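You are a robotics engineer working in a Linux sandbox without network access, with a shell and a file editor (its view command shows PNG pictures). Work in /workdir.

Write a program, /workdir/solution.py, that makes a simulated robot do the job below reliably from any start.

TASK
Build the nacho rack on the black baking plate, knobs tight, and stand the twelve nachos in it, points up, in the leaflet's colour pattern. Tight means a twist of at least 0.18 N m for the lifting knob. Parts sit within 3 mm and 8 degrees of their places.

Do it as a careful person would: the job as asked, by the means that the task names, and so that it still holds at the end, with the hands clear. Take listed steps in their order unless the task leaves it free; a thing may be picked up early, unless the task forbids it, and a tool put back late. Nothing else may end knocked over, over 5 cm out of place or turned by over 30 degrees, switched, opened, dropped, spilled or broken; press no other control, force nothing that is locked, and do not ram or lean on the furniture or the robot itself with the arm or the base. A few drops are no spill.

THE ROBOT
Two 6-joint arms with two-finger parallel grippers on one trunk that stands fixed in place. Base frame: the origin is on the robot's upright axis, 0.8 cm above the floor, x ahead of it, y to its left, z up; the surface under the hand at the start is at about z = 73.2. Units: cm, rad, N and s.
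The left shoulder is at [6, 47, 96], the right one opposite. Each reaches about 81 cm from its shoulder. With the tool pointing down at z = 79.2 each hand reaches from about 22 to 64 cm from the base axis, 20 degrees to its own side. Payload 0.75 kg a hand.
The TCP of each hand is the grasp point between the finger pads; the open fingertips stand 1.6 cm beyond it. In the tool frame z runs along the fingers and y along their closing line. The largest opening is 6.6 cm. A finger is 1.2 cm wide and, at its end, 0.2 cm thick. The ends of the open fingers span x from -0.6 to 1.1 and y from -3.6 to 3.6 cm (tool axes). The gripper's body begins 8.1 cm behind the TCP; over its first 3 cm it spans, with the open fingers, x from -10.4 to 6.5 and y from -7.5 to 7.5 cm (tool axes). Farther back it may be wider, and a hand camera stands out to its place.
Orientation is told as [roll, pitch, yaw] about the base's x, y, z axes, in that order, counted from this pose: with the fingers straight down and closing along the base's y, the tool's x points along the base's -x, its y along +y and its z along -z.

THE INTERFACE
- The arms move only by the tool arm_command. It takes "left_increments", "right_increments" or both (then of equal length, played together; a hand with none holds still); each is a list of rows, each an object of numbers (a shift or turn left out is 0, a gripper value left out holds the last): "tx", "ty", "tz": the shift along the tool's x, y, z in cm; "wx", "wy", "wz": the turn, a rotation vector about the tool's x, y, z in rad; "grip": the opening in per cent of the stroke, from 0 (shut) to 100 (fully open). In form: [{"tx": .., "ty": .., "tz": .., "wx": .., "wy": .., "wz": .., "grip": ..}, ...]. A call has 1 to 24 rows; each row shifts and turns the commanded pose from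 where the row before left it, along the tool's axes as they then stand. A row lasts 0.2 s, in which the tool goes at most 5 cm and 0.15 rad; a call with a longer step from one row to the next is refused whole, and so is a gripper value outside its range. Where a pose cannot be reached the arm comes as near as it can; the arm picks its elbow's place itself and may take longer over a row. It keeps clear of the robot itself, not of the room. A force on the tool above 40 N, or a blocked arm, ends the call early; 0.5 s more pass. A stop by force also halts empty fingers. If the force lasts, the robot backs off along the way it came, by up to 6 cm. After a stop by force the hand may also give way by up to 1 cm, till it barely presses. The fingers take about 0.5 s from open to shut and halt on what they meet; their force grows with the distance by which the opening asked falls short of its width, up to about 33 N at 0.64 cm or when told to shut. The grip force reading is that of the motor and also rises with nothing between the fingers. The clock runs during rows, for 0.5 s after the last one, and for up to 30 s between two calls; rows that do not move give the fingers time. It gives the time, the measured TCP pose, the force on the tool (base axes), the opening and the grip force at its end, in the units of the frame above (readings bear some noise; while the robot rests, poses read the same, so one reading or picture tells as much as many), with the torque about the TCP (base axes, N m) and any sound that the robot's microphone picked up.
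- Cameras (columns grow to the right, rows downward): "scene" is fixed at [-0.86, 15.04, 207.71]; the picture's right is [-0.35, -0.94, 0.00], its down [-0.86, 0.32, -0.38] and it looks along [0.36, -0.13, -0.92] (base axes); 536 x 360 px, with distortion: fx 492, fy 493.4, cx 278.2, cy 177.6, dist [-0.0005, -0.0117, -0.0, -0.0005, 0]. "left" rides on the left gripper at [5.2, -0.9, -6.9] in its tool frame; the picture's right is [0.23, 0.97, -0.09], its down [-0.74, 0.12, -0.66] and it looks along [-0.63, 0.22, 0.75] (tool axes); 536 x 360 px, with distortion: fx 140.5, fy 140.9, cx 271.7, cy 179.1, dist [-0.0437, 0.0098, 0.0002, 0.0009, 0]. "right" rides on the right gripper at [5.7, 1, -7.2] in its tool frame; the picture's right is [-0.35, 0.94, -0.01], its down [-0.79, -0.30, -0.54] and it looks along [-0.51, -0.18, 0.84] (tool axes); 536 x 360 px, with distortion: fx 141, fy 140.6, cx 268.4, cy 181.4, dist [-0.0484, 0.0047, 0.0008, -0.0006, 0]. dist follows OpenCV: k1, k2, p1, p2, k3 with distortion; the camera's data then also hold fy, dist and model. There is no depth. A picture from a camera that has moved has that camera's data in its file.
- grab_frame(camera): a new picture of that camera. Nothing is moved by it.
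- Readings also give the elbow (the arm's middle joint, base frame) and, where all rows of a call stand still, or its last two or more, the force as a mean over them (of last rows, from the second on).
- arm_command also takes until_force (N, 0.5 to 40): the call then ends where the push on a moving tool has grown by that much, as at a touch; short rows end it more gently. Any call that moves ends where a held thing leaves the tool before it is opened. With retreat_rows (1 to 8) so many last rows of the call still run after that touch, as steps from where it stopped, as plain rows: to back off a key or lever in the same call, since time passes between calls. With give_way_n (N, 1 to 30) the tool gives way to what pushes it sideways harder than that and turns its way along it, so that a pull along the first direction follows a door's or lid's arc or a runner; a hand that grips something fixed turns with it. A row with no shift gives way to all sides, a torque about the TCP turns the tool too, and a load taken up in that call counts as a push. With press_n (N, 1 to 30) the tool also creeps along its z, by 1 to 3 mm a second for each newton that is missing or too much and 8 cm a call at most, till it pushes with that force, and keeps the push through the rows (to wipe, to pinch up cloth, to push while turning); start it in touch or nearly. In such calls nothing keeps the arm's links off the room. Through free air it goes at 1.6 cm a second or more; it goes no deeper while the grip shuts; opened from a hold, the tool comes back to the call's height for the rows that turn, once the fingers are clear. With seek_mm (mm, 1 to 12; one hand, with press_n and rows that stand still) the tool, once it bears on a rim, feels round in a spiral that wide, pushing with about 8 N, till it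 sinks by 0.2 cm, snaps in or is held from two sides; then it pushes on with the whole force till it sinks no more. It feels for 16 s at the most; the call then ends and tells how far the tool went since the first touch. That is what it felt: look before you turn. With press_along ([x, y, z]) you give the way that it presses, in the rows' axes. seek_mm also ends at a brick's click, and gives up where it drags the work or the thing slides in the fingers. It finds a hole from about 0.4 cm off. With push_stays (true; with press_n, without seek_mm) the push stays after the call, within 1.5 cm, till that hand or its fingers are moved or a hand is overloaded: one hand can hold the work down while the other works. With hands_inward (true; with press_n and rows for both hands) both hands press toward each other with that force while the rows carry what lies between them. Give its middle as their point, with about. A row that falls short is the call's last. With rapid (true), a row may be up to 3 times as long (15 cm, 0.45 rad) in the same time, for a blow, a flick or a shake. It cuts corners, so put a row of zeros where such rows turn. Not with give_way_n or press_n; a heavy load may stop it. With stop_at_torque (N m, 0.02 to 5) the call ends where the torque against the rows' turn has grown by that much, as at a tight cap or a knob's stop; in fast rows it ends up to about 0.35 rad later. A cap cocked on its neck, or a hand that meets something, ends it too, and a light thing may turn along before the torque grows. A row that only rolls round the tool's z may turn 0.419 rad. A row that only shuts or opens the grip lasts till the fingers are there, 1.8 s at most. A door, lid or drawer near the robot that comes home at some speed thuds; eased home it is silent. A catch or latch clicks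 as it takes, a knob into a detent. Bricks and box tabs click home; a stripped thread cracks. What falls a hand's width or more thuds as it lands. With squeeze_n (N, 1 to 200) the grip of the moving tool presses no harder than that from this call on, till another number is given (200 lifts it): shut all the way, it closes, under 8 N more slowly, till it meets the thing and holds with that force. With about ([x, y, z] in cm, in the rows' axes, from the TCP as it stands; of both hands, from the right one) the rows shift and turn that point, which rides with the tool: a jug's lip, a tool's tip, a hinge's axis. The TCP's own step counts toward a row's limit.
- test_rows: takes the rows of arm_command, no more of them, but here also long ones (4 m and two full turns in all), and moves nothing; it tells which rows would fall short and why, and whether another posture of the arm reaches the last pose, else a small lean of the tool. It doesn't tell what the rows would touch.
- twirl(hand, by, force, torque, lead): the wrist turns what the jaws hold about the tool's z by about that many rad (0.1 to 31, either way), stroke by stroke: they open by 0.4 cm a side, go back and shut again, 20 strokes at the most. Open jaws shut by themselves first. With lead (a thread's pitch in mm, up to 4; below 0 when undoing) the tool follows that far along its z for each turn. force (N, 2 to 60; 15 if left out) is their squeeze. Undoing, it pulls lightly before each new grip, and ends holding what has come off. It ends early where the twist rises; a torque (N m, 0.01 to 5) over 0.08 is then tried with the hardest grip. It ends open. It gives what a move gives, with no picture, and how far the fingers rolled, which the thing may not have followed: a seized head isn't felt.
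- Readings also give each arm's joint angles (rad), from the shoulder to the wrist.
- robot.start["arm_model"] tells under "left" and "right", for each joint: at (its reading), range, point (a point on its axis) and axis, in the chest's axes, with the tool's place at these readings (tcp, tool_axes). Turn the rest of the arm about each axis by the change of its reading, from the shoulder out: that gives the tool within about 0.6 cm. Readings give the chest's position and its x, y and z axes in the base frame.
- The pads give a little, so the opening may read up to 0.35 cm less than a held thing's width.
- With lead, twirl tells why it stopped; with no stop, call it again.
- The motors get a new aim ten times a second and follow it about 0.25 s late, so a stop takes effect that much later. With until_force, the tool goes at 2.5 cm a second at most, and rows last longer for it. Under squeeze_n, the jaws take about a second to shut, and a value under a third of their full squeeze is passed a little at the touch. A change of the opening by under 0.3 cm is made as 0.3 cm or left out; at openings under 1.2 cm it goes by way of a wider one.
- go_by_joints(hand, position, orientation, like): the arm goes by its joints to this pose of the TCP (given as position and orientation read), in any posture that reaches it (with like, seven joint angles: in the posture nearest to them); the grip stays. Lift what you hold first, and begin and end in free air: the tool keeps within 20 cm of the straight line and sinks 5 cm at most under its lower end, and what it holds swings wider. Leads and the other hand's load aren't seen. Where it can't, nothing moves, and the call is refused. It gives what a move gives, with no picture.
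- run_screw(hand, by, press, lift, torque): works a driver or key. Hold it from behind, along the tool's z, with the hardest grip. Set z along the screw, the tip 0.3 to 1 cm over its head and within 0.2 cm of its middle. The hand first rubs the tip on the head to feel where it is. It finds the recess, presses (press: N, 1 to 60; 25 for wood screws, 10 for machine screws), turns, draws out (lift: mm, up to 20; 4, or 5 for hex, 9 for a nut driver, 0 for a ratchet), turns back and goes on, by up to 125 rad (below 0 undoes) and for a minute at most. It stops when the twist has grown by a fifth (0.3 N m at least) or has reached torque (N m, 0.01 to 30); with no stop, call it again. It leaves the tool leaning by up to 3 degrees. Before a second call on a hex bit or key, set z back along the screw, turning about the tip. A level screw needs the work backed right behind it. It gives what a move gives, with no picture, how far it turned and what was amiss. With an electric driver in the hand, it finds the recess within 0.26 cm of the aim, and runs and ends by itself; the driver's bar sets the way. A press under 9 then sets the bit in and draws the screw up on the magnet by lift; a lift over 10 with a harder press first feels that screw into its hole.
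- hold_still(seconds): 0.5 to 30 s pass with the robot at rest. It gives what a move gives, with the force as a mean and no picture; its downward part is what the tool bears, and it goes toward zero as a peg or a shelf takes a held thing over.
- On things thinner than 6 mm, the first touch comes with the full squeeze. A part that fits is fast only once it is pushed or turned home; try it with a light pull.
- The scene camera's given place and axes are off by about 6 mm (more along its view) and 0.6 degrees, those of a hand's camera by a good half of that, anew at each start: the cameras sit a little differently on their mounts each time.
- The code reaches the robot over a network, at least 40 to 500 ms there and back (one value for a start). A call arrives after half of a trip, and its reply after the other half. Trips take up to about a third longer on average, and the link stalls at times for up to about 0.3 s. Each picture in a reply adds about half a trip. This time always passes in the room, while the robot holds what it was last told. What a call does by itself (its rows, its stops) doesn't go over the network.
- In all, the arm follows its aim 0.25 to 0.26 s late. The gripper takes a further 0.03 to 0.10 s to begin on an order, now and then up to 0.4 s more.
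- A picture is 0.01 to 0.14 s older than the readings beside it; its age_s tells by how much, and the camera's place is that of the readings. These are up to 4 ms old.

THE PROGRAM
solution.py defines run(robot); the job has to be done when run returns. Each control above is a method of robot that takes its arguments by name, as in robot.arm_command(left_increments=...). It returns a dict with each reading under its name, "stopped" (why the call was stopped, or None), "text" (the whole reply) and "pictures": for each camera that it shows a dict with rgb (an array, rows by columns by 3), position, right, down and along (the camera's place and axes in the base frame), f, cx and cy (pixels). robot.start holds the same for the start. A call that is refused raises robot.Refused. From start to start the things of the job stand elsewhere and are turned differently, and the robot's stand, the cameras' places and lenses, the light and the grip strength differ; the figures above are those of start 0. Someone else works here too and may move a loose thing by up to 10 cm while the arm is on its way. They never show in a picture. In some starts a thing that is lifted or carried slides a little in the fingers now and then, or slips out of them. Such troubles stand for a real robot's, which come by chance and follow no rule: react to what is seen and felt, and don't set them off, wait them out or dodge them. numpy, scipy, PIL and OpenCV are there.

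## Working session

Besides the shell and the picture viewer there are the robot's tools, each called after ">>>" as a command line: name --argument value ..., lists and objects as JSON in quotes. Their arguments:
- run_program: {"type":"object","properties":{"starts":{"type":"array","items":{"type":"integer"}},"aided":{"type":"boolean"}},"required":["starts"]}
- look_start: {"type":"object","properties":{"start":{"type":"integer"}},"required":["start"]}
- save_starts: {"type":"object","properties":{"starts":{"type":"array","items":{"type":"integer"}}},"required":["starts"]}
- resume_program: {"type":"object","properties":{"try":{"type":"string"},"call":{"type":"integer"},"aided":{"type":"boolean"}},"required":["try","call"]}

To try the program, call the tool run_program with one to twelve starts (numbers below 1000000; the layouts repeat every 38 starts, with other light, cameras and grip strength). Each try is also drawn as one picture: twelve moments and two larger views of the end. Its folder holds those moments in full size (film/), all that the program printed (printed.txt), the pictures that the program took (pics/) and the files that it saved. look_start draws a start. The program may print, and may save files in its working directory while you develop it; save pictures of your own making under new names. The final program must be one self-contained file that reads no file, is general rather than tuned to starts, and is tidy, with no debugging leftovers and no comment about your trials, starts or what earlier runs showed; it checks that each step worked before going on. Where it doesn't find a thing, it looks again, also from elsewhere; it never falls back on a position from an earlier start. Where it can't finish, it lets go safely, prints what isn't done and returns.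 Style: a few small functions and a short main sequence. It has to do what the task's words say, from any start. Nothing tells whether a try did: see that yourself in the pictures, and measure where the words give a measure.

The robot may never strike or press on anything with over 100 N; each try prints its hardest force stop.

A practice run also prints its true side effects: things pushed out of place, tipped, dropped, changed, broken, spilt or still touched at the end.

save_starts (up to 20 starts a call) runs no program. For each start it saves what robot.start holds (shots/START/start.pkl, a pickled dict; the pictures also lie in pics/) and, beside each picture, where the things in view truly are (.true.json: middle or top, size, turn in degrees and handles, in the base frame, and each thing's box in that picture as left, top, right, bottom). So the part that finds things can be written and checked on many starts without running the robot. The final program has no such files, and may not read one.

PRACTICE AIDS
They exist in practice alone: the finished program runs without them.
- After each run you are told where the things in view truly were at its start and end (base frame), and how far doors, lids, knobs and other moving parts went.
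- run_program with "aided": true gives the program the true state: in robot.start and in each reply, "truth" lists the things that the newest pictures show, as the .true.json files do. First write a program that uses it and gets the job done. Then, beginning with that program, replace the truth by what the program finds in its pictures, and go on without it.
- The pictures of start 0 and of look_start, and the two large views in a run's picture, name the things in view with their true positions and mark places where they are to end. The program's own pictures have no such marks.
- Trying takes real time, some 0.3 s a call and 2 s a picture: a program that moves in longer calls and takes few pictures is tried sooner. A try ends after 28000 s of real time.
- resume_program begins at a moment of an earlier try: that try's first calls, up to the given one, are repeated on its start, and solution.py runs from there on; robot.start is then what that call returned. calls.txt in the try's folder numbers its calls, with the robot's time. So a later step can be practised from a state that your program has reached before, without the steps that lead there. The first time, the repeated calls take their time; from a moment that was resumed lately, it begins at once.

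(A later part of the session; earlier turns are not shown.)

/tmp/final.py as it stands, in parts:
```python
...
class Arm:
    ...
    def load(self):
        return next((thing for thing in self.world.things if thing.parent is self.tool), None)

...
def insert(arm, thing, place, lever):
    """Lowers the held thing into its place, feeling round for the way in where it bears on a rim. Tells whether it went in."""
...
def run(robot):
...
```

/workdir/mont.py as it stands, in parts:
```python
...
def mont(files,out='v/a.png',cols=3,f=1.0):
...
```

>>> run_program --starts '[1001,1002,1003,1004,1005,1006,1007,1008,1009,1010,1011,1012]'

```text
start 1001: the program ran to its end; ended at 1031 s after 905 calls; force stops 0; side effects: none; picture: runs/039_start1001/film.png
truly, at the start (base frame, cm): baking plate middle [51.3, 0.7, 76.1], turned -98.0 degrees; slotted rail middle [29.5, 15.8, 74.8], turned -98.0 degrees; slotted rail middle [28.4, -8.5, 74.8], turned 99.0 degrees; slotted rail middle [36.2, 15.9, 74.8], turned -98.0 degrees; slotted rail middle [33.4, -13.1, 74.8], turned -83.0 degrees; clamp bar middle [33.8, 33.7, 74.4], turned -86.0 degrees; clamp bar middle [36.1, -28.1, 74.4], turned 101.0 degrees; spinach nacho middle [52.1, -19.2, 76.7], turned 83.0 degrees; spinach nacho middle [52.5, 31.4, 76.7], turned 117.0 degrees; spinach nacho middle [56.1, 33.2, 76.7], turned 117.0 degrees; spinach nacho middle [59.4, 26.9, 76.7], turned 117.0 degrees; beetroot nacho middle [52.3, 23.2, 76.7], turned -63.0 degrees; beetroot nacho middle [51.4, -26.3, 76.7], turned 83.0 degrees; beetroot nacho middle [47.4, -25.9, 76.7], turned 84.0 degrees; beetroot nacho middle [49.0, 29.6, 76.7], turned 118.0 degrees; corn nacho middle [56.0, -19.6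, 76.7], turned 84.0 degrees
truly, at the end (base frame, cm): baking plate middle [41.9, 1.0, 76.1], turned -84.0 degrees; slotted rail middle [43.8, 1.1, 75.5], turned -84.0 degrees; slotted rail middle [40.0, 0.7, 75.5], turned 97.0 degrees; slotted rail middle [36.3, 0.3, 75.5], turned -83.0 degrees; slotted rail middle [47.5, 1.5, 75.5], turned -84.0 degrees; clamp bar middle [40.7, 10.8, 76.7], turned -84.0 degrees; clamp bar middle [42.9, -8.8, 76.7], turned 97.0 degrees; spinach nacho middle [44.4, -4.6, 77.5], turned 97.0 degrees; spinach nacho middle [39.4, 6.5, 77.5], turned 97.0 degrees; spinach nacho middle [36.3, 0.3, 77.5], turned 97.0 degrees; spinach nacho middle [47.6, 1.4, 77.5], turned 97.0 degrees; beetroot nacho middle [46.9, 7.4, 77.5], turned -83.0 degrees; beetroot nacho middle [36.9, -5.6, 77.5], turned 97.0 degrees; beetroot nacho middle [40.0, 0.6, 77.5], turned 97.0 degrees; beetroot nacho middle [43.8, 1.1, 77.5], turned 96.0 degrees; corn nacho middle [40.6, -5.2, 77.5], turned 97.0 degrees
The rack is built and loaded.

start 1002: the program ran to its end; ended at 1553 s after 1156 calls; force stops 0; side effects: none; picture: runs/039_start1002/film.png
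truly, at the start (base frame, cm): baking plate middle [53.8, -2.1, 76.2], turned -109.0 degrees; slotted rail middle [30.9, 12.5, 74.8], turned -101.0 degrees; slotted rail middle [38.5, -6.1, 74.8], turned -102.0 degrees; slotted rail middle [41.4, 24.3, 74.8], turned 75.0 degrees; slotted rail middle [28.2, -15.2, 74.8], turned -107.0 degrees; clamp bar middle [49.3, 32.4, 74.3], turned -7.0 degrees; clamp bar middle [60.0, -37.4, 74.3], turned 31.0 degrees; spinach nacho middle [59.0, 25.4, 76.8], turned -100.0 degrees; spinach nacho middle [51.2, -30.4, 76.8], turned -102.0 degrees; spinach nacho middle [47.0, -29.5, 76.8], turned 78.0 degrees; spinach nacho middle [50.7, 18.3, 76.3], turned 83.0 degrees; beetroot nacho middle [44.4, -21.0, 76.8], turned -102.0 degrees; beetroot nacho middle [61.9, 17.1, 76.8], turned 80.0 degrees; beetroot nacho middle [52.8, -22.8, 76.8], turned -102.0 degrees; beetroot nacho middle [48.6, -21.9, 76.8], turned 78.0 degrees; corn nacho middle [57.7, 17.8, 76.8], turned 80.0 degrees
truly, at the end (base frame, cm): baking plate middle [38.9, 1.3, 76.2], turned -116.0 degrees; slotted rail middle [44.5, -1.4, 75.5], turned -116.0 degrees; slotted rail middle [37.1, 2.1, 75.5], turned -116.0 degrees; slotted rail middle [40.7, 0.4, 75.5], turned 64.0 degrees; slotted rail middle [33.4, 4.0, 75.5], turned -116.0 degrees; clamp bar middle [43.6, 10.8, 76.8], turned 64.0 degrees; clamp bar middle [34.2, -8.3, 76.8], turned 64.0 degrees; spinach nacho middle [39.8, 7.8, 77.7], turned -116.0 degrees; spinach nacho middle [33.3, 3.8, 77.7], turned -116.0 degrees; spinach nacho middle [38.0, -5.3, 77.7], turned 64.0 degrees; spinach nacho middle [44.5, -1.3, 77.7], turned -115.0 degrees; beetroot nacho middle [40.7, 0.5, 77.7], turned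 -116.0 degrees; beetroot nacho middle [47.2, 4.3, 77.7], turned 64.0 degrees; beetroot nacho middle [37.1, 2.2, 77.7], turned 64.0 degrees; corn nacho middle [43.5, 6.2, 77.7], turned 64.0 degrees; corn nacho middle [34.2, -3.5, 77.7], turned -116.0 degrees
Trouble: stopped in row 21 (left hand): the held thing left the tool; the commanded pose is now the measured one
Trouble: stopped in row 12 (left hand): the held thing left the tool; the commanded pose is now the measured one
The rack is built and loaded.

start 1003: the program ran to its end; ended at 1371 s after 1111 calls; force stops 0; side effects: none; picture: runs/039_start1003/film.png
truly, at the start (base frame, cm): baking plate middle [53.8, -2.9, 76.5], turned -82.0 degrees; slotted rail middle [35.5, 13.4, 75.1], turned -89.0 degrees; slotted rail middle [30.5, -11.3, 75.1], turned -97.0 degrees; slotted rail middle [44.4, 18.0, 75.1], turned -108.0 degrees; slotted rail middle [34.1, -14.9, 75.1], turned -100.0 degrees; clamp bar middle [52.1, 39.9, 74.7], turned 108.0 degrees; clamp bar middle [31.8, -34.6, 74.7], turned -111.0 degrees; spinach nacho middle [56.9, 24.8, 77.1], turned 94.0 degrees; spinach nacho middle [61.2, 25.0, 77.1], turned 94.0 degrees; spinach nacho middle [53.2, -28.0, 77.1], turned 71.0 degrees; spinach nacho middle [65.9, 17.6, 77.1], turned 94.0 degrees; beetroot nacho middle [61.7, 17.4, 77.1], turned 94.0 degrees; beetroot nacho middle [54.6, -36.7, 77.1], turned 71.0 degrees; beetroot nacho middle [57.4, 17.1, 77.1], turned 92.0 degrees; beetroot nacho middle [46.5, -33.8, 77.1], turned -110.0 degrees; corn nacho middle [57.2, -29.5, 77.1], turned 70.0 degrees
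truly, at the end (base frame, cm): baking plate middle [43.4, -4.4, 76.5], turned -84.0 degrees; slotted rail middle [49.5, -3.8, 75.8], turned -84.0 degrees; slotted rail middle [41.4, -4.6, 75.8], turned -84.0 degrees; slotted rail middle [45.4, -4.2, 75.8], turned -84.0 degrees; slotted rail middle [37.3, -5.0, 75.8], turned -84.0 degrees; clamp bar middle [42.3, 6.1, 77.1], turned 96.0 degrees; clamp bar middle [44.5, -14.8, 77.1], turned -84.0 degrees; spinach nacho middle [40.7, 1.5, 78.0], turned 96.0 degrees; spinach nacho middle [37.3, -5.0, 78.0], turned 96.0 degrees; spinach nacho middle [49.5, -3.8, 78.0], turned 96.0 degrees; spinach nacho middle [46.1, -10.6, 78.0], turned 96.0 degrees; beetroot nacho middle [48.8, 2.4, 78.0], turned 96.0 degrees; beetroot nacho middle [41.4, -4.4, 78.0], turned 96.0 degrees; beetroot nacho middle [38.1, -11.5, 78.0], turned 96.0 degrees; beetroot nacho middle [45.3, -4.2, 78.0], turned -84.0 degrees; corn nacho middle [42.0, -10.8, 78.0], turned 96.0 degrees
Trouble: the rail is not where it was
The rack is built and loaded.

start 1004: the program ran to its end; ended at 2400 s after 1327 calls; force stops 0; side effects: none; picture: runs/039_start1004/film.png
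truly, at the start (base frame, cm): baking plate middle [50.7, 16.3, 76.4], turned -95.0 degrees; slotted rail middle [36.9, 18.3, 75.0], turned -83.0 degrees; slotted rail middle [30.7, -0.7, 75.0], turned -78.0 degrees; slotted rail middle [29.0, 24.9, 75.0], turned -66.0 degrees; slotted rail middle [35.1, 0.6, 75.0], turned -82.0 degrees; clamp bar middle [31.9, 45.4, 74.6], turned -157.0 degrees; clamp bar middle [40.9, -20.0, 74.6], turned 132.0 degrees; spinach nacho middle [54.9, -14.1, 77.0], turned 119.0 degrees; spinach nacho middle [58.5, -12.2, 77.0], turned 119.0 degrees; spinach nacho middle [46.5, 36.1, 77.0], turned 97.0 degrees; spinach nacho middle [55.0, -5.6, 77.0], turned 119.0 degrees; beetroot nacho middle [42.4, 35.5, 77.0], turned -82.0 degrees; beetroot nacho middle [51.4, -7.5, 77.0], turned -61.0 degrees; beetroot nacho middle [47.7, -9.5, 77.0], turned 118.0 degrees; beetroot nacho middle [45.4, 43.4, 77.0], turned -82.0 degrees; corn nacho middle [49.4, 44.0, 77.0], turned 98.0 degrees
truly, at the end (base frame, cm): baking plate middle [35.1, 6.2, 76.4], turned -97.0 degrees; slotted rail middle [33.2, 6.5, 75.7], turned -97.0 degrees; slotted rail middle [37.1, 6.0, 75.7], turned -98.0 degrees; slotted rail middle [40.9, 5.5, 75.7], turned -97.0 degrees; slotted rail middle [29.3, 6.9, 75.7], turned -98.0 degrees; clamp bar middle [36.5, 16.3, 77.0], turned -97.0 degrees; clamp bar middle [33.9, -3.9, 77.0], turned 83.0 degrees; spinach nacho middle [36.3, 0.1, 77.8], turned 82.0 degrees; spinach nacho middle [29.3, 6.9, 77.8], turned 83.0 degrees; spinach nacho middle [40.9, 5.3, 77.8], turned 83.0 degrees; spinach nacho middle [33.9, 12.4, 77.8], turned 82.0 degrees; beetroot nacho middle [41.7, 11.7, 77.8], turned -98.0 degrees;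 beetroot nacho middle [33.1, 6.4, 77.8], turned -97.0 degrees; beetroot nacho middle [28.5, 1.0, 77.8], turned 82.0 degrees; beetroot nacho middle [37.1, 6.1, 77.8], turned -98.0 degrees; corn nacho middle [30.2, 12.8, 77.8], turned 83.0 degrees
Trouble: the rail is not where it was
Trouble: stopped in row 10 (left hand): the held thing left the tool; the commanded pose is now the measured one
The rack is built and loaded.

start 1005: the program ran to its end; ended at 1338 s after 1144 calls; force stops 0; side effects: none; picture: runs/039_start1005/film.png
truly, at the start (base frame, cm): baking plate middle [43.6, -11.0, 75.6], turned -105.0 degrees; slotted rail middle [20.8, 2.5, 74.3], turned -96.0 degrees; slotted rail middle [21.2, -23.1, 74.3], turned -98.0 degrees; slotted rail middle [27.8, 6.7, 74.3], turned -97.0 degrees; slotted rail middle [24.9, -21.3, 74.3], turned -99.0 degrees; clamp bar middle [30.9, -9.2, 73.9], turned 170.0 degrees; clamp bar middle [25.3, -40.6, 73.9], turned -62.0 degrees; spinach nacho middle [47.4, -30.7, 76.2], turned 80.0 degrees; spinach nacho middle [55.6, 18.2, 76.2], turned -117.0 degrees; spinach nacho middle [62.6, 14.6, 76.2], turned 63.0 degrees; spinach nacho middle [43.6, -30.1, 76.2], turned 80.0 degrees; beetroot nacho middle [59.1, 16.4, 76.2], turned 62.0 degrees; beetroot nacho middle [52.4, 11.9, 76.2], turned -117.0 degrees; beetroot nacho middle [59.4, 8.4, 76.2], turned -116.0 degrees; beetroot nacho middle [40.0, -37.3, 75.7], turned 86.0 degrees; corn nacho middle [51.3, -31.3, 76.2], turned 82.0 degrees
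truly, at the end (base frame, cm): baking plate middle [38.7, -0.5, 75.6], turned -114.0 degrees; slotted rail middle [40.4, -1.3, 75.0], turned -115.0 degrees; slotted rail middle [43.7, -2.8, 75.0], turned 65.0 degrees; slotted rail middle [33.7, 1.9, 75.0], turned -115.0 degrees; slotted rail middle [37.0, 0.3, 75.0], turned 65.0 degrees; clamp bar middle [42.7, 8.3, 76.1], turned -115.0 degrees; clamp bar middle [34.7, -9.3, 76.1], turned -114.0 degrees; spinach nacho middle [37.9, -6.6, 77.0], turned 65.0 degrees; spinach nacho middle [39.4, 5.4, 77.0], turned -115.0 degrees; spinach nacho middle [33.7, 1.7, 77.0], turned 65.0 degrees; spinach nacho middle [43.8, -2.7, 77.0], turned 65.0 degrees; beetroot nacho middle [31.2, -3.5, 77.0], turned 65.0 degrees; beetroot nacho middle [37.0, 0.3, 77.0], turned -115.0 degrees; beetroot nacho middle [40.5, -1.2, 77.0], turned -115.0 degrees; beetroot nacho middle [46.2, 2.5, 77.0], turned 65.0 degrees; corn nacho middle [41.4, -7.9, 77.0], turned 65.0 degrees
Trouble: stopped in row 7 (left hand): the held thing left the tool; the commanded pose is now the measured one
The rack is built and loaded.

start 1006: the program ran to its end; ended at 1591 s after 1231 calls; force stops 0; side effects: none; picture: runs/039_start1006/film.png
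truly, at the start (base frame, cm): baking plate middle [53.7, -5.0, 76.6], turned -108.0 degrees; slotted rail middle [34.1, 14.0, 75.3], turned -105.0 degrees; slotted rail middle [32.8, -10.5, 75.3], turned -113.0 degrees; slotted rail middle [41.2, 12.0, 75.3], turned -92.0 degrees; slotted rail middle [39.1, -12.9, 75.3], turned -111.0 degrees; clamp bar middle [44.9, 35.2, 74.9], turned 14.0 degrees; clamp bar middle [35.7, -34.9, 74.9], turned 6.0 degrees; spinach nacho middle [60.6, 23.6, 77.2], turned 74.0 degrees; spinach nacho middle [64.4, 22.5, 77.2], turned 73.0 degrees; spinach nacho middle [62.4, 15.5, 77.2], turned -106.0 degrees; spinach nacho middle [49.4, -22.6, 77.2], turned -116.0 degrees; beetroot nacho middle [50.0, -30.9, 77.2], turned -116.0 degrees; beetroot nacho middle [66.3, 14.4, 77.2], turned 74.0 degrees; beetroot nacho middle [42.7, -27.5, 77.2], turned 65.0 degrees; beetroot nacho middle [58.5, 16.6, 77.2], turned -106.0 degrees; corn nacho middle [53.1, -24.3, 77.2], turned 65.0 degrees
truly, at the end (base frame, cm): baking plate middle [42.3, 2.0, 76.6], turned -114.0 degrees; slotted rail middle [47.6, -0.3, 76.0], turned -114.0 degrees; slotted rail middle [40.6, 2.8, 76.0], turned -114.0 degrees; slotted rail middle [44.0, 1.2, 76.0], turned -114.0 degrees; slotted rail middle [37.1, 4.3, 76.0], turned -114.0 degrees; clamp bar middle [46.3, 11.1, 77.2], turned 66.0 degrees; clamp bar middle [38.3, -7.1, 77.2], turned -114.0 degrees; spinach nacho middle [41.6, -4.2, 78.0], turned -114.0 degrees; spinach nacho middle [37.0, 4.4, 78.0], turned 66.0 degrees; spinach nacho middle [43.1, 8.3, 78.0], turned -114.0 degrees; spinach nacho middle [47.5, -0.4, 78.0], turned -114.0 degrees; beetroot nacho middle [40.7, 2.9, 78.0], turned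 -114.0 degrees; beetroot nacho middle [34.6, -1.1, 78.0], turned 66.0 degrees; beetroot nacho middle [44.0, 1.3, 78.0], turned 66.0 degrees; beetroot nacho middle [50.0, 5.1, 78.0], turned 66.0 degrees; corn nacho middle [38.2, -2.6, 78.0], turned 66.0 degrees
Trouble: stopped in row 17 (left hand): the held thing left the tool; the commanded pose is now the measured one
Trouble: stopped in row 7 (right hand): the held thing left the tool; the commanded pose is now the measured one
Trouble: the knob is not where it was
Trouble: left hand out of reach, approached as far as the arm can
The rack is built and loaded.

start 1007: the program ran to its end; ended at 1624 s after 1210 calls; force stops 0; side effects: none; picture: runs/039_start1007/film.png
truly, at the start (base frame, cm): baking plate middle [52.1, 4.4, 76.8], turned -73.0 degrees; slotted rail middle [27.4, 12.4, 75.5], turned -84.0 degrees; slotted rail middle [53.1, -32.2, 75.5], turned -176.0 degrees; slotted rail middle [32.0, 15.1, 75.5], turned -81.0 degrees; slotted rail middle [36.8, 16.5, 75.5], turned -83.0 degrees; clamp bar middle [34.3, 39.5, 75.1], turned -88.0 degrees; clamp bar middle [30.5, -27.6, 75.1], turned -173.0 degrees; spinach nacho middle [50.3, 28.4, 77.4], turned 109.0 degrees; spinach nacho middle [56.9, -21.7, 77.4], turned -82.0 degrees; spinach nacho middle [46.6, 27.1, 77.4], turned -71.0 degrees; spinach nacho middle [52.2, -15.2, 77.4], turned 98.0 degrees; beetroot nacho middle [40.6, 32.4, 77.4], turned -70.0 degrees; beetroot nacho middle [58.3, -12.8, 76.9], turned 94.0 degrees; beetroot nacho middle [44.3, 33.7, 77.4], turned -71.0 degrees; beetroot nacho middle [53.1, -22.2, 77.4], turned 97.0 degrees; corn nacho middle [49.2, -22.7, 77.4], turned 97.0 degrees
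truly, at the end (base frame, cm): baking plate middle [41.0, 0.4, 76.8], turned -78.0 degrees; slotted rail middle [42.8, 0.7, 76.2], turned -79.0 degrees; slotted rail middle [39.2, 0.1, 76.2], turned -79.0 degrees; slotted rail middle [35.6, -0.7, 76.2], turned -78.0 degrees; slotted rail middle [46.5, 1.6, 76.2], turned -78.0 degrees; clamp bar middle [39.2, 9.8, 77.4], turned -79.0 degrees; clamp bar middle [43.0, -9.0, 77.4], turned 101.0 degrees; spinach nacho middle [38.0, 5.8, 78.2], turned 102.0 degrees; spinach nacho middle [35.6, -0.7, 78.2], turned -78.0 degrees; spinach nacho middle [46.4, 1.7, 78.2], turned -78.0 degrees; spinach nacho middle [44.0, -4.8, 78.2], turned 101.0 degrees; beetroot nacho middle [42.8, 0.8, 78.2], turned -79.0 degrees; beetroot nacho middle [45.4, 7.1, 78.2], turned 102.0 degrees; beetroot nacho middle [39.3, 0.0, 78.2], turned -78.0 degrees; beetroot nacho middle [36.7, -6.3, 78.2], turned 102.0 degrees; corn nacho middle [40.4, -5.6, 78.2], turned 101.0 degrees
Trouble: stopped in row 12 (right hand): the held thing left the tool; the commanded pose is now the measured one
Trouble: stopped in row 7 (left hand): the held thing left the tool; the commanded pose is now the measured one
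The rack is built and loaded.

start 1008: the program ran to its end; ended at 1423 s after 1194 calls; force stops 0; side effects: none; picture: runs/039_start1008/film.png
truly, at the start (base frame, cm): baking plate middle [54.7, -1.4, 76.4], turned -87.0 degrees; slotted rail middle [33.1, 19.0, 75.1], turned -97.0 degrees; slotted rail middle [28.8, -9.2, 75.1], turned -97.0 degrees; slotted rail middle [39.9, 11.6, 75.1], turned -100.0 degrees; slotted rail middle [38.5, -13.0, 75.1], turned -103.0 degrees; clamp bar middle [52.7, 39.6, 74.7], turned 82.0 degrees; clamp bar middle [33.4, -32.4, 74.7], turned -26.0 degrees; spinach nacho middle [64.4, 28.5, 77.0], turned 67.0 degrees; spinach nacho middle [53.9, -27.9, 77.0], turned 79.0 degrees; spinach nacho middle [50.0, -27.2, 77.0], turned -101.0 degrees; spinach nacho middle [47.3, -19.4, 77.0], turned -101.0 degrees; beetroot nacho middle [55.2, -20.8, 77.0], turned -101.0 degrees; beetroot nacho middle [43.7, -26.7, 76.5], turned 83.0 degrees; beetroot nacho middle [61.5, 21.9, 77.0], turned -112.0 degrees; beetroot nacho middle [68.1, 26.9, 77.0], turned -112.0 degrees; corn nacho middle [57.8, 23.5, 77.0], turned -112.0 degrees
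truly, at the end (base frame, cm): baking plate middle [41.9, -0.1, 76.4], turned -90.0 degrees; slotted rail middle [43.7, -0.1, 75.8], turned -90.0 degrees; slotted rail middle [39.9, -0.2, 75.8], turned -90.0 degrees; slotted rail middle [47.6, -0.2, 75.8], turned -90.0 degrees; slotted rail middle [36.2, 0.0, 75.8], turned -90.0 degrees; clamp bar middle [41.9, 9.7, 77.0], turned 90.0 degrees; clamp bar middle [41.9, -10.0, 77.0], turned -90.0 degrees; spinach nacho middle [47.7, -0.2, 77.8], turned 90.0 degrees; spinach nacho middle [40.0, 5.6, 77.8], turned 89.0 degrees; spinach nacho middle [36.1, -0.2, 77.8], turned -90.0 degrees; spinach nacho middle [43.7, -6.0, 77.8], turned -90.0 degrees; beetroot nacho middle [43.8, 0.0, 77.8], turned -91.0 degrees; beetroot nacho middle [47.7, 5.7, 77.8], turned -90.0 degrees; beetroot nacho middle [39.9, -0.3, 77.8], turned -90.0 degrees; beetroot nacho middle [36.1, -5.8, 77.8], turned 90.0 degrees; corn nacho middle [43.8, 5.7, 77.8], turned -90.0 degrees
Trouble: the rail is not where it was
The rack is built and loaded.

start 1009: the program ran to its end; ended at 1228 s after 958 calls; force stops 0; side effects: none; picture: runs/039_start1009/film.png
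truly, at the start (base frame, cm): baking plate middle [36.3, -2.8, 75.7], turned -91.0 degrees; slotted rail middle [18.8, 10.5, 74.4], turned -87.0 degrees; slotted rail middle [20.3, -15.6, 74.4], turned -86.0 degrees; slotted rail middle [24.1, 8.3, 74.4], turned -90.0 degrees; slotted rail middle [25.7, -18.1, 74.4], turned -90.0 degrees; clamp bar middle [24.7, 33.5, 74.0], turned -102.0 degrees; clamp bar middle [31.7, -23.6, 74.0], turned -157.0 degrees; spinach nacho middle [45.1, 16.1, 76.2], turned 101.0 degrees; spinach nacho middle [36.1, 21.5, 76.2], turned -79.0 degrees; spinach nacho middle [41.2, 15.3, 76.2], turned 101.0 degrees; spinach nacho middle [38.9, -28.3, 76.2], turned 103.0 degrees; beetroot nacho middle [39.9, 22.2, 76.2], turned 101.0 degrees; beetroot nacho middle [42.7, -27.5, 76.2], turned 103.0 degrees; beetroot nacho middle [45.0, -19.8, 76.2], turned -78.0 degrees; beetroot nacho middle [46.5, -26.6, 76.2], turned 102.0 degrees; corn nacho middle [37.4, -21.4, 76.2], turned -78.0 degrees
truly, at the end (base frame, cm): baking plate middle [35.5, -2.4, 75.7], turned -97.0 degrees; slotted rail middle [41.0, -3.0, 75.1], turned 83.0 degrees; slotted rail middle [37.3, -2.6, 75.1], turned -97.0 degrees; slotted rail middle [33.6, -2.1, 75.0], turned -97.0 degrees; slotted rail middle [30.0, -1.8, 75.0], turned -97.0 degrees; clamp bar middle [36.6, 7.1, 76.2], turned -97.0 degrees; clamp bar middle [34.3, -12.0, 76.2], turned 84.0 degrees; spinach nacho middle [36.6, -8.3, 77.0], turned 83.0 degrees; spinach nacho middle [30.0, -1.9, 77.0], turned -97.0 degrees; spinach nacho middle [34.2, 3.7, 77.0], turned 83.0 degrees; spinach nacho middle [41.0, -3.1, 77.0], turned 83.0 degrees; beetroot nacho middle [41.7, 2.5, 77.0], turned 83.0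 degrees; beetroot nacho middle [33.7, -2.0, 77.0], turned 83.0 degrees; beetroot nacho middle [37.3, -2.5, 77.0], turned -97.0 degrees; beetroot nacho middle [29.3, -7.4, 77.0], turned 83.0 degrees; corn nacho middle [40.3, -8.9, 77.0], turned -97.0 degrees
Trouble: left hand out of reach, approached as far as the arm can
The rack is built and loaded.

start 1010: the program ran to its end; ended at 1835 s after 1291 calls; force stops 0; side effects: none; picture: runs/039_start1010/film.png
truly, at the start (base frame, cm): baking plate middle [56.7, 7.2, 76.5], turned -111.0 degrees; slotted rail middle [33.8, 21.3, 75.2], turned -92.0 degrees; slotted rail middle [28.8, -5.8, 75.2], turned -103.0 degrees; slotted rail middle [45.5, 34.4, 75.2], turned 116.0 degrees; slotted rail middle [39.9, -2.1, 75.2], turned -58.0 degrees; clamp bar middle [57.5, 46.3, 74.9], turned -84.0 degrees; clamp bar middle [36.3, -21.3, 74.9], turned 140.0 degrees; spinach nacho middle [62.3, 36.1, 77.0], turned 56.0 degrees; spinach nacho middle [65.0, 26.4, 77.0], turned -123.0 degrees; spinach nacho middle [52.0, -16.0, 77.0], turned 75.0 degrees; spinach nacho middle [65.5, 34.1, 77.0], turned -123.0 degrees; beetroot nacho middle [61.8, 28.5, 77.0], turned 57.0 degrees; beetroot nacho middle [68.6, 32.1, 77.0], turned 57.0 degrees; beetroot nacho middle [54.0, -23.4, 77.0], turned 76.0 degrees; beetroot nacho middle [48.4, -15.1, 77.0], turned -104.0 degrees; corn nacho middle [55.6, -16.9, 77.0], turned 75.0 degrees
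truly, at the end (base frame, cm): baking plate middle [42.7, 1.1, 76.5], turned -104.0 degrees; slotted rail middle [47.9, -0.3, 75.9], turned -104.0 degrees; slotted rail middle [41.0, 1.6, 75.9], turned -105.0 degrees; slotted rail middle [44.4, 0.6, 75.9], turned 75.0 degrees; slotted rail middle [37.5, 2.4, 75.9], turned -105.0 degrees; clamp bar middle [45.0, 10.0, 77.0], turned -105.0 degrees; clamp bar middle [40.3, -7.8, 77.0], turned 75.0 degrees; spinach nacho middle [43.0, -4.6, 77.8], turned 75.0 degrees; spinach nacho middle [37.5, 2.3, 77.8], turned 76.0 degrees; spinach nacho middle [47.8, -0.4, 77.8], turned 76.0 degrees; spinach nacho middle [42.3, 7.0, 77.8], turned 75.0 degrees; beetroot nacho middle [49.2, 4.9, 77.8], turned -104.0 degrees; beetroot nacho middle [36.1, -2.9, 77.8], turned -105.0 degrees; beetroot nacho middle [40.9, 1.4, 77.8], turned 75.0 degrees; beetroot nacho middle [44.4, 0.7, 77.8], turned -104.0 degrees; corn nacho middle [38.9, 7.7, 77.8], turned 75.0 degrees
Trouble: stopped in row 6 (right hand): the held thing left the tool; the commanded pose is now the measured one
The rack is built and loaded.

start 1011: the program ran to its end; ended at 1470 s after 996 calls; force stops 0; side effects: none; picture: runs/039_start1011/film.png
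truly, at the start (base frame, cm): baking plate middle [45.9, 1.1, 76.2], turned -84.0 degrees; slotted rail middle [23.1, 11.4, 74.8], turned -75.0 degrees; slotted rail middle [24.8, -13.0, 74.8], turned -80.0 degrees; slotted rail middle [31.7, 9.2, 74.8], turned -84.0 degrees; slotted rail middle [33.0, -16.3, 74.8], turned -93.0 degrees; clamp bar middle [28.1, 28.1, 74.4], turned -97.0 degrees; clamp bar middle [30.0, -37.9, 74.4], turned 141.0 degrees; spinach nacho middle [49.5, -28.2, 76.8], turned -77.0 degrees; spinach nacho middle [46.2, 19.6, 76.8], turned 92.0 degrees; spinach nacho middle [43.6, -21.8, 76.8], turned 102.0 degrees; spinach nacho middle [42.0, 19.5, 76.8], turned -87.0 degrees; beetroot nacho middle [46.0, 27.2, 76.8], turned 92.0 degrees; beetroot nacho middle [50.4, 19.7, 76.8], turned 92.0 degrees; beetroot nacho middle [45.4, -29.2, 76.8], turned -76.0 degrees; beetroot nacho middle [51.8, -19.8, 76.8], turned -76.0 degrees; corn nacho middle [47.7, -20.8, 76.8], turned -77.0 degrees
truly, at the end (base frame, cm): baking plate middle [43.9, 1.4, 76.2], turned -87.0 degrees; slotted rail middle [49.9, 1.7, 75.5], turned -87.0 degrees; slotted rail middle [46.0, 1.4, 75.5], turned -87.0 degrees; slotted rail middle [37.9, 1.1, 75.5], turned -87.0 degrees; slotted rail middle [42.0, 1.3, 75.5], turned -87.0 degrees; clamp bar middle [43.4, 11.8, 76.8], turned -87.0 degrees; clamp bar middle [44.5, -9.0, 76.8], turned 93.0 degrees; spinach nacho middle [37.9, 1.2, 77.7], turned -87.0 degrees; spinach nacho middle [49.9, 1.8, 77.7], turned 93.0 degrees; spinach nacho middle [46.2, -4.7, 77.7], turned 93.0 degrees; spinach nacho middle [41.6, 7.5, 77.7], turned -87.0 degrees; beetroot nacho middle [45.9, 1.3, 77.7], turned 93.0 degrees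; beetroot nacho middle [49.6, 7.9, 77.7], turned 93.0 degrees; beetroot nacho middle [38.2, -5.3, 77.7], turned -87.0 degrees; beetroot nacho middle [41.9, 1.1, 77.7], turned -87.0 degrees; corn nacho middle [50.2, -4.4, 77.7], turned -87.0 degrees
Trouble: the knob is not in the right hand
The rack is built and loaded.

start 1012: the program ran to its end; ended at 1328 s after 996 calls; force stops 0; side effects: none; picture: runs/039_start1012/film.png
truly, at the start (base frame, cm): baking plate middle [46.0, 2.1, 75.4], turned -115.0 degrees; slotted rail middle [24.1, 24.0, 74.0], turned -91.0 degrees; slotted rail middle [20.7, -0.7, 74.0], turned -88.0 degrees; slotted rail middle [31.8, 17.6, 74.0], turned 89.0 degrees; slotted rail middle [30.5, -9.1, 74.0], turned -99.0 degrees; clamp bar middle [33.3, 39.7, 73.6], turned -99.0 degrees; clamp bar middle [28.7, -30.8, 73.6], turned -134.0 degrees; spinach nacho middle [50.5, 31.7, 76.0], turned 57.0 degrees; spinach nacho middle [53.3, 21.3, 76.0], turned -124.0 degrees; spinach nacho middle [57.2, 27.3, 76.0], turned 57.0 degrees; spinach nacho middle [46.6, -26.2, 76.0], turned -99.0 degrees; beetroot nacho middle [49.9, 23.5, 76.0], turned 57.0 degrees; beetroot nacho middle [53.8, 29.5, 76.0], turned 57.0 degrees; beetroot nacho middle [46.5, 25.7, 76.0], turned 57.0 degrees; beetroot nacho middle [51.7, -19.7, 76.0], turned 81.0 degrees; corn nacho middle [47.7, -19.0, 76.0], turned 81.0 degrees
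truly, at the end (base frame, cm): baking plate middle [40.2, 1.1, 75.4], turned -111.0 degrees; slotted rail middle [42.0, 0.4, 74.7], turned -111.0 degrees; slotted rail middle [45.6, -0.9, 74.7], turned -111.0 degrees; slotted rail middle [38.4, 1.8, 74.7], turned 70.0 degrees; slotted rail middle [34.9, 3.1, 74.7], turned -111.0 degrees; clamp bar middle [43.6, 10.5, 75.9], turned -111.0 degrees; clamp bar middle [36.7, -8.2, 75.9], turned -111.0 degrees; spinach nacho middle [39.9, -5.2, 76.8], turned 69.0 degrees; spinach nacho middle [34.9, 3.0, 76.8], turned 69.0 degrees; spinach nacho middle [40.5, 7.2, 76.8], turned -110.0 degrees; spinach nacho middle [45.5, -1.0, 76.8], turned -111.0 degrees; beetroot nacho middle [32.8, -2.6, 76.8], turned -111.0 degrees; beetroot nacho middle [47.7, 4.8, 76.8], turned 69.0 degrees; beetroot nacho middle [38.4, 1.7, 76.8], turned -111.0 degrees; beetroot nacho middle [42.0, 0.5, 76.8], turned 70.0 degrees; corn nacho middle [44.0, 5.8, 76.8], turned 69.0 degrees
The rack is built and loaded.
```

```bash
cd /workdir; ls runs/039_start1001 runs/039_start1001/film; ls runs/039_start1001/pics | wc -l; ls runs/039_start1001/pics | tail -8; tail -5 runs/039_start1001/calls.txt; cat mont.py
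```

```text
runs/039_start1001:
calls.txt
film
film.png
pics
printed.txt
solution.py

runs/039_start1001/film:
00_0s.png
01_40s.png
02_79s.png
03_116s.png
04_169s.png
05_236s.png
06_369s.png
07_510s.png
08_667s.png
09_782s.png
10_917s.png
11_1031s.png
386
955_right.json
955_right.png
957_right.json
957_right.png
959_right.json
959_right.png
961_right.json
961_right.png
901 1025.8 s arm_command
902 1025.8 s grab_frame
903 1028.4 s arm_command
904 1028.5 s grab_frame
905 1031.3 s arm_command
import cv2, numpy as np, sys
def mont(files,out='v/a.png',cols=3,f=1.0):
    ims=[]
    for p in files:
        im=cv2.imread(p) if isinstance(p,str) else p
        im=cv2.resize(im,None,fx=f,fy=f,interpolation=cv2.INTER_CUBIC if f>=1 else cv2.INTER_AREA)
        if isinstance(p,str): cv2.putText(im,p.split('/')[-1][:-4],(3,14),0,0.5,(0,255,255),1)
        ims.append(im)
    while len(ims)%cols: ims.append(np.zeros_like(ims[0]))
    cv2.imwrite(out,np.vstack([np.hstack(ims[i:i+cols]) for i in range(0,len(ims),cols)]))
if __name__=='__main__':
    mont(sys.argv[4:],sys.argv[1],int(sys.argv[2]),float(sys.argv[3]))
```

View /workdir/runs/039_start1001/film.png

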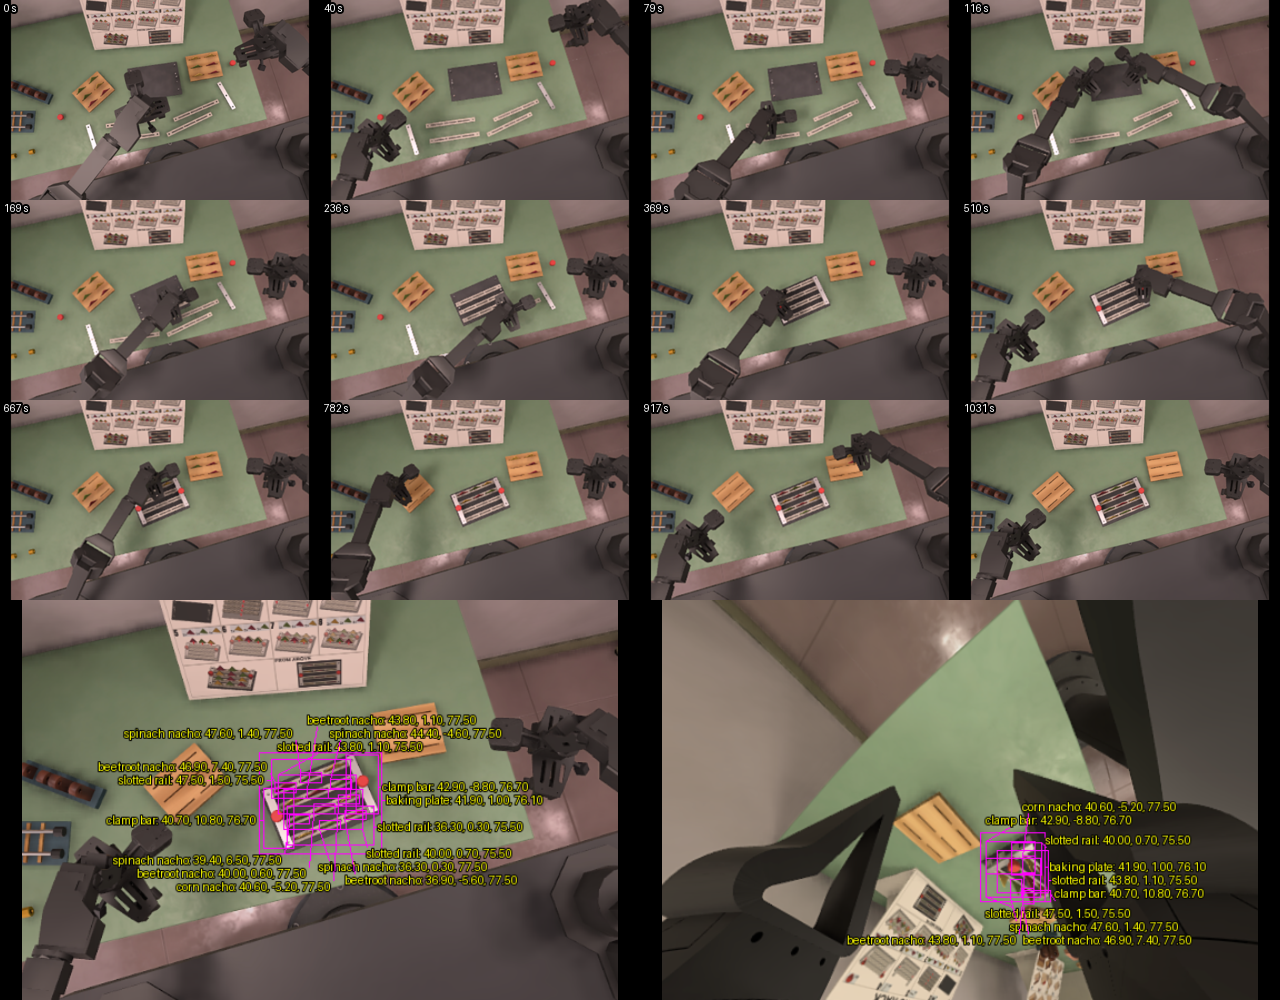

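```bash
cd /workdir && cat runs/039_start1001/pics/961_right.json; cat > exp/endviews.py <<'EOF'
import sys, json, glob, cv2, numpy as np
sys.path.insert(0,'.')
from mont import mont
def views(run, c, n=2):
    fs=sorted(glob.glob(run+'/pics/*.json'),key=lambda f:int(f.split('/')[-1].split('_')[0]))
    fs=[f for f in fs if 'scene' not in f and 'true' not in f][-16:]
    out=[]
    for f in fs:
        d=json.load(open(f)); p=np.array(d['position']); v=np.array(c)-p
        R=np.array([d['right'],d['down'],d['along']]); q=R@v
        if q[2]<=0: continue
        u=d['f']*q[0]/q[2]+d['cx']; w=d['f']*q[1]/q[2]+d['cy']
        if not(40<u<500 and 30<w<330): continue
        out.append((np.linalg.norm(v),f,d,v,R))
    out.sort(key=lambda t:t[0])
    ims=[]
    for dist,f,d,v,R in out:
        z=v/dist; x=np.cross(z,[0,0,1.]); x/=np.linalg.norm(x); y=np.cross(z,x)
        W,H=480,330; F=dist*W/30
        g=np.stack(np.meshgrid((np.arange(W)-W/2)/F,(np.arange(H)-H/2)/F),-1)
        rays=(g[...,:1]*x+g[...,1:]*y+z)@R.T
        K=np.array([[d['f'],0,d['cx']],[0,d.get('fy',d['f']),d['cy']],[0,0,1]])
        uv=cv2.projectPoints(rays.reshape(-1,3),np.zeros(3),np.zeros(3),K,np.array(d['dist']))[0].reshape(H,W,2).astype(np.float32)
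        im=cv2.remap(cv2.imread(f[:-5]+'.png'),uv[...,0],uv[...,1],cv2.INTER_CUBIC)
        s=cv2.Laplacian(cv2.cvtColor(im,6),cv2.CV_32F,ksize=5).std()
        cv2.putText(im,run[-4:]+' '+f.split('/')[-1][:-5],(3,14),0,0.5,(0,255,255),1)
        ims.append((-s,len(ims),im))
    return [i[2] for i in sorted(ims)[:n]]
if __name__=='__main__':
    ims=[]
    for a in sys.argv[2:]:
        k,*c=a.split(',')
        ims+=views(f'runs/{sys.argv[1]}_start{k}',[float(t) for t in c],3)
    mont(ims,'v/a.png',3)
EOF
python exp/endviews.py 039 1001,41.9,1.0,76.1 1002,38.9,1.3,76.2 1003,43.4,-4.4,76.5 1004,35.1,6.2,76.4
```

```text
{"position": [26.95, -35.28, 101.17], "right": [0.3221, 0.9463, 0.0254], "down": [0.7401, -0.2684, 0.6166], "along": [0.5904, -0.1798, -0.7869], "f": 167.4, "cx": 273.1, "cy": 190.8, "fy": 166.9, "dist": [-0.1101, 0.0253, -0.0011, -0.0002, 0], "model": "radial", "age_s": 0.041}
```

View /workdir/v/a.png

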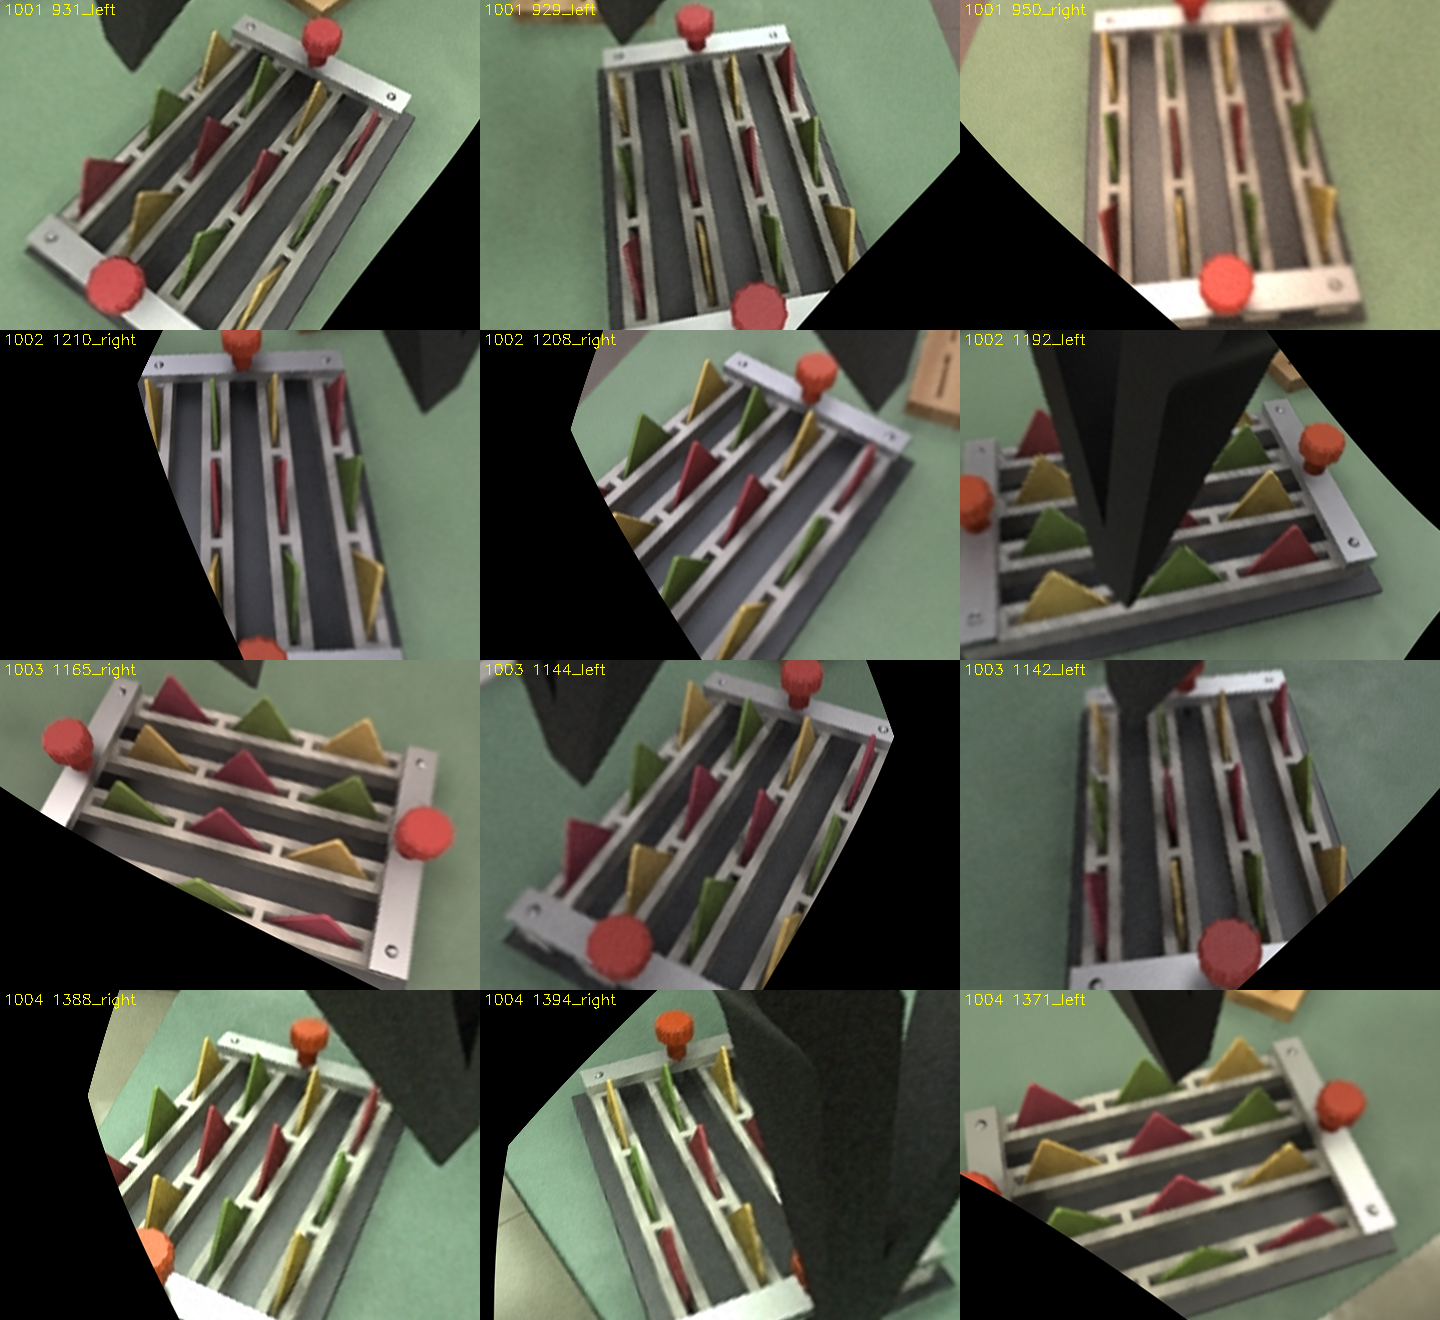

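```bash
cd /workdir && python exp/endviews.py 039 1005,38.7,-0.5,75.6 1006,42.3,2.0,76.6 1007,41.0,0.4,76.8 1008,41.9,-0.1,76.4 && cp v/a.png v/b.png && python exp/endviews.py 039 1009,35.5,-2.4,75.7 1010,42.7,1.1,76.5 1011,43.9,1.4,76.2 1012,40.2,1.1,75.4 && cp v/a.png v/c.png
```

```text
(no output)
```

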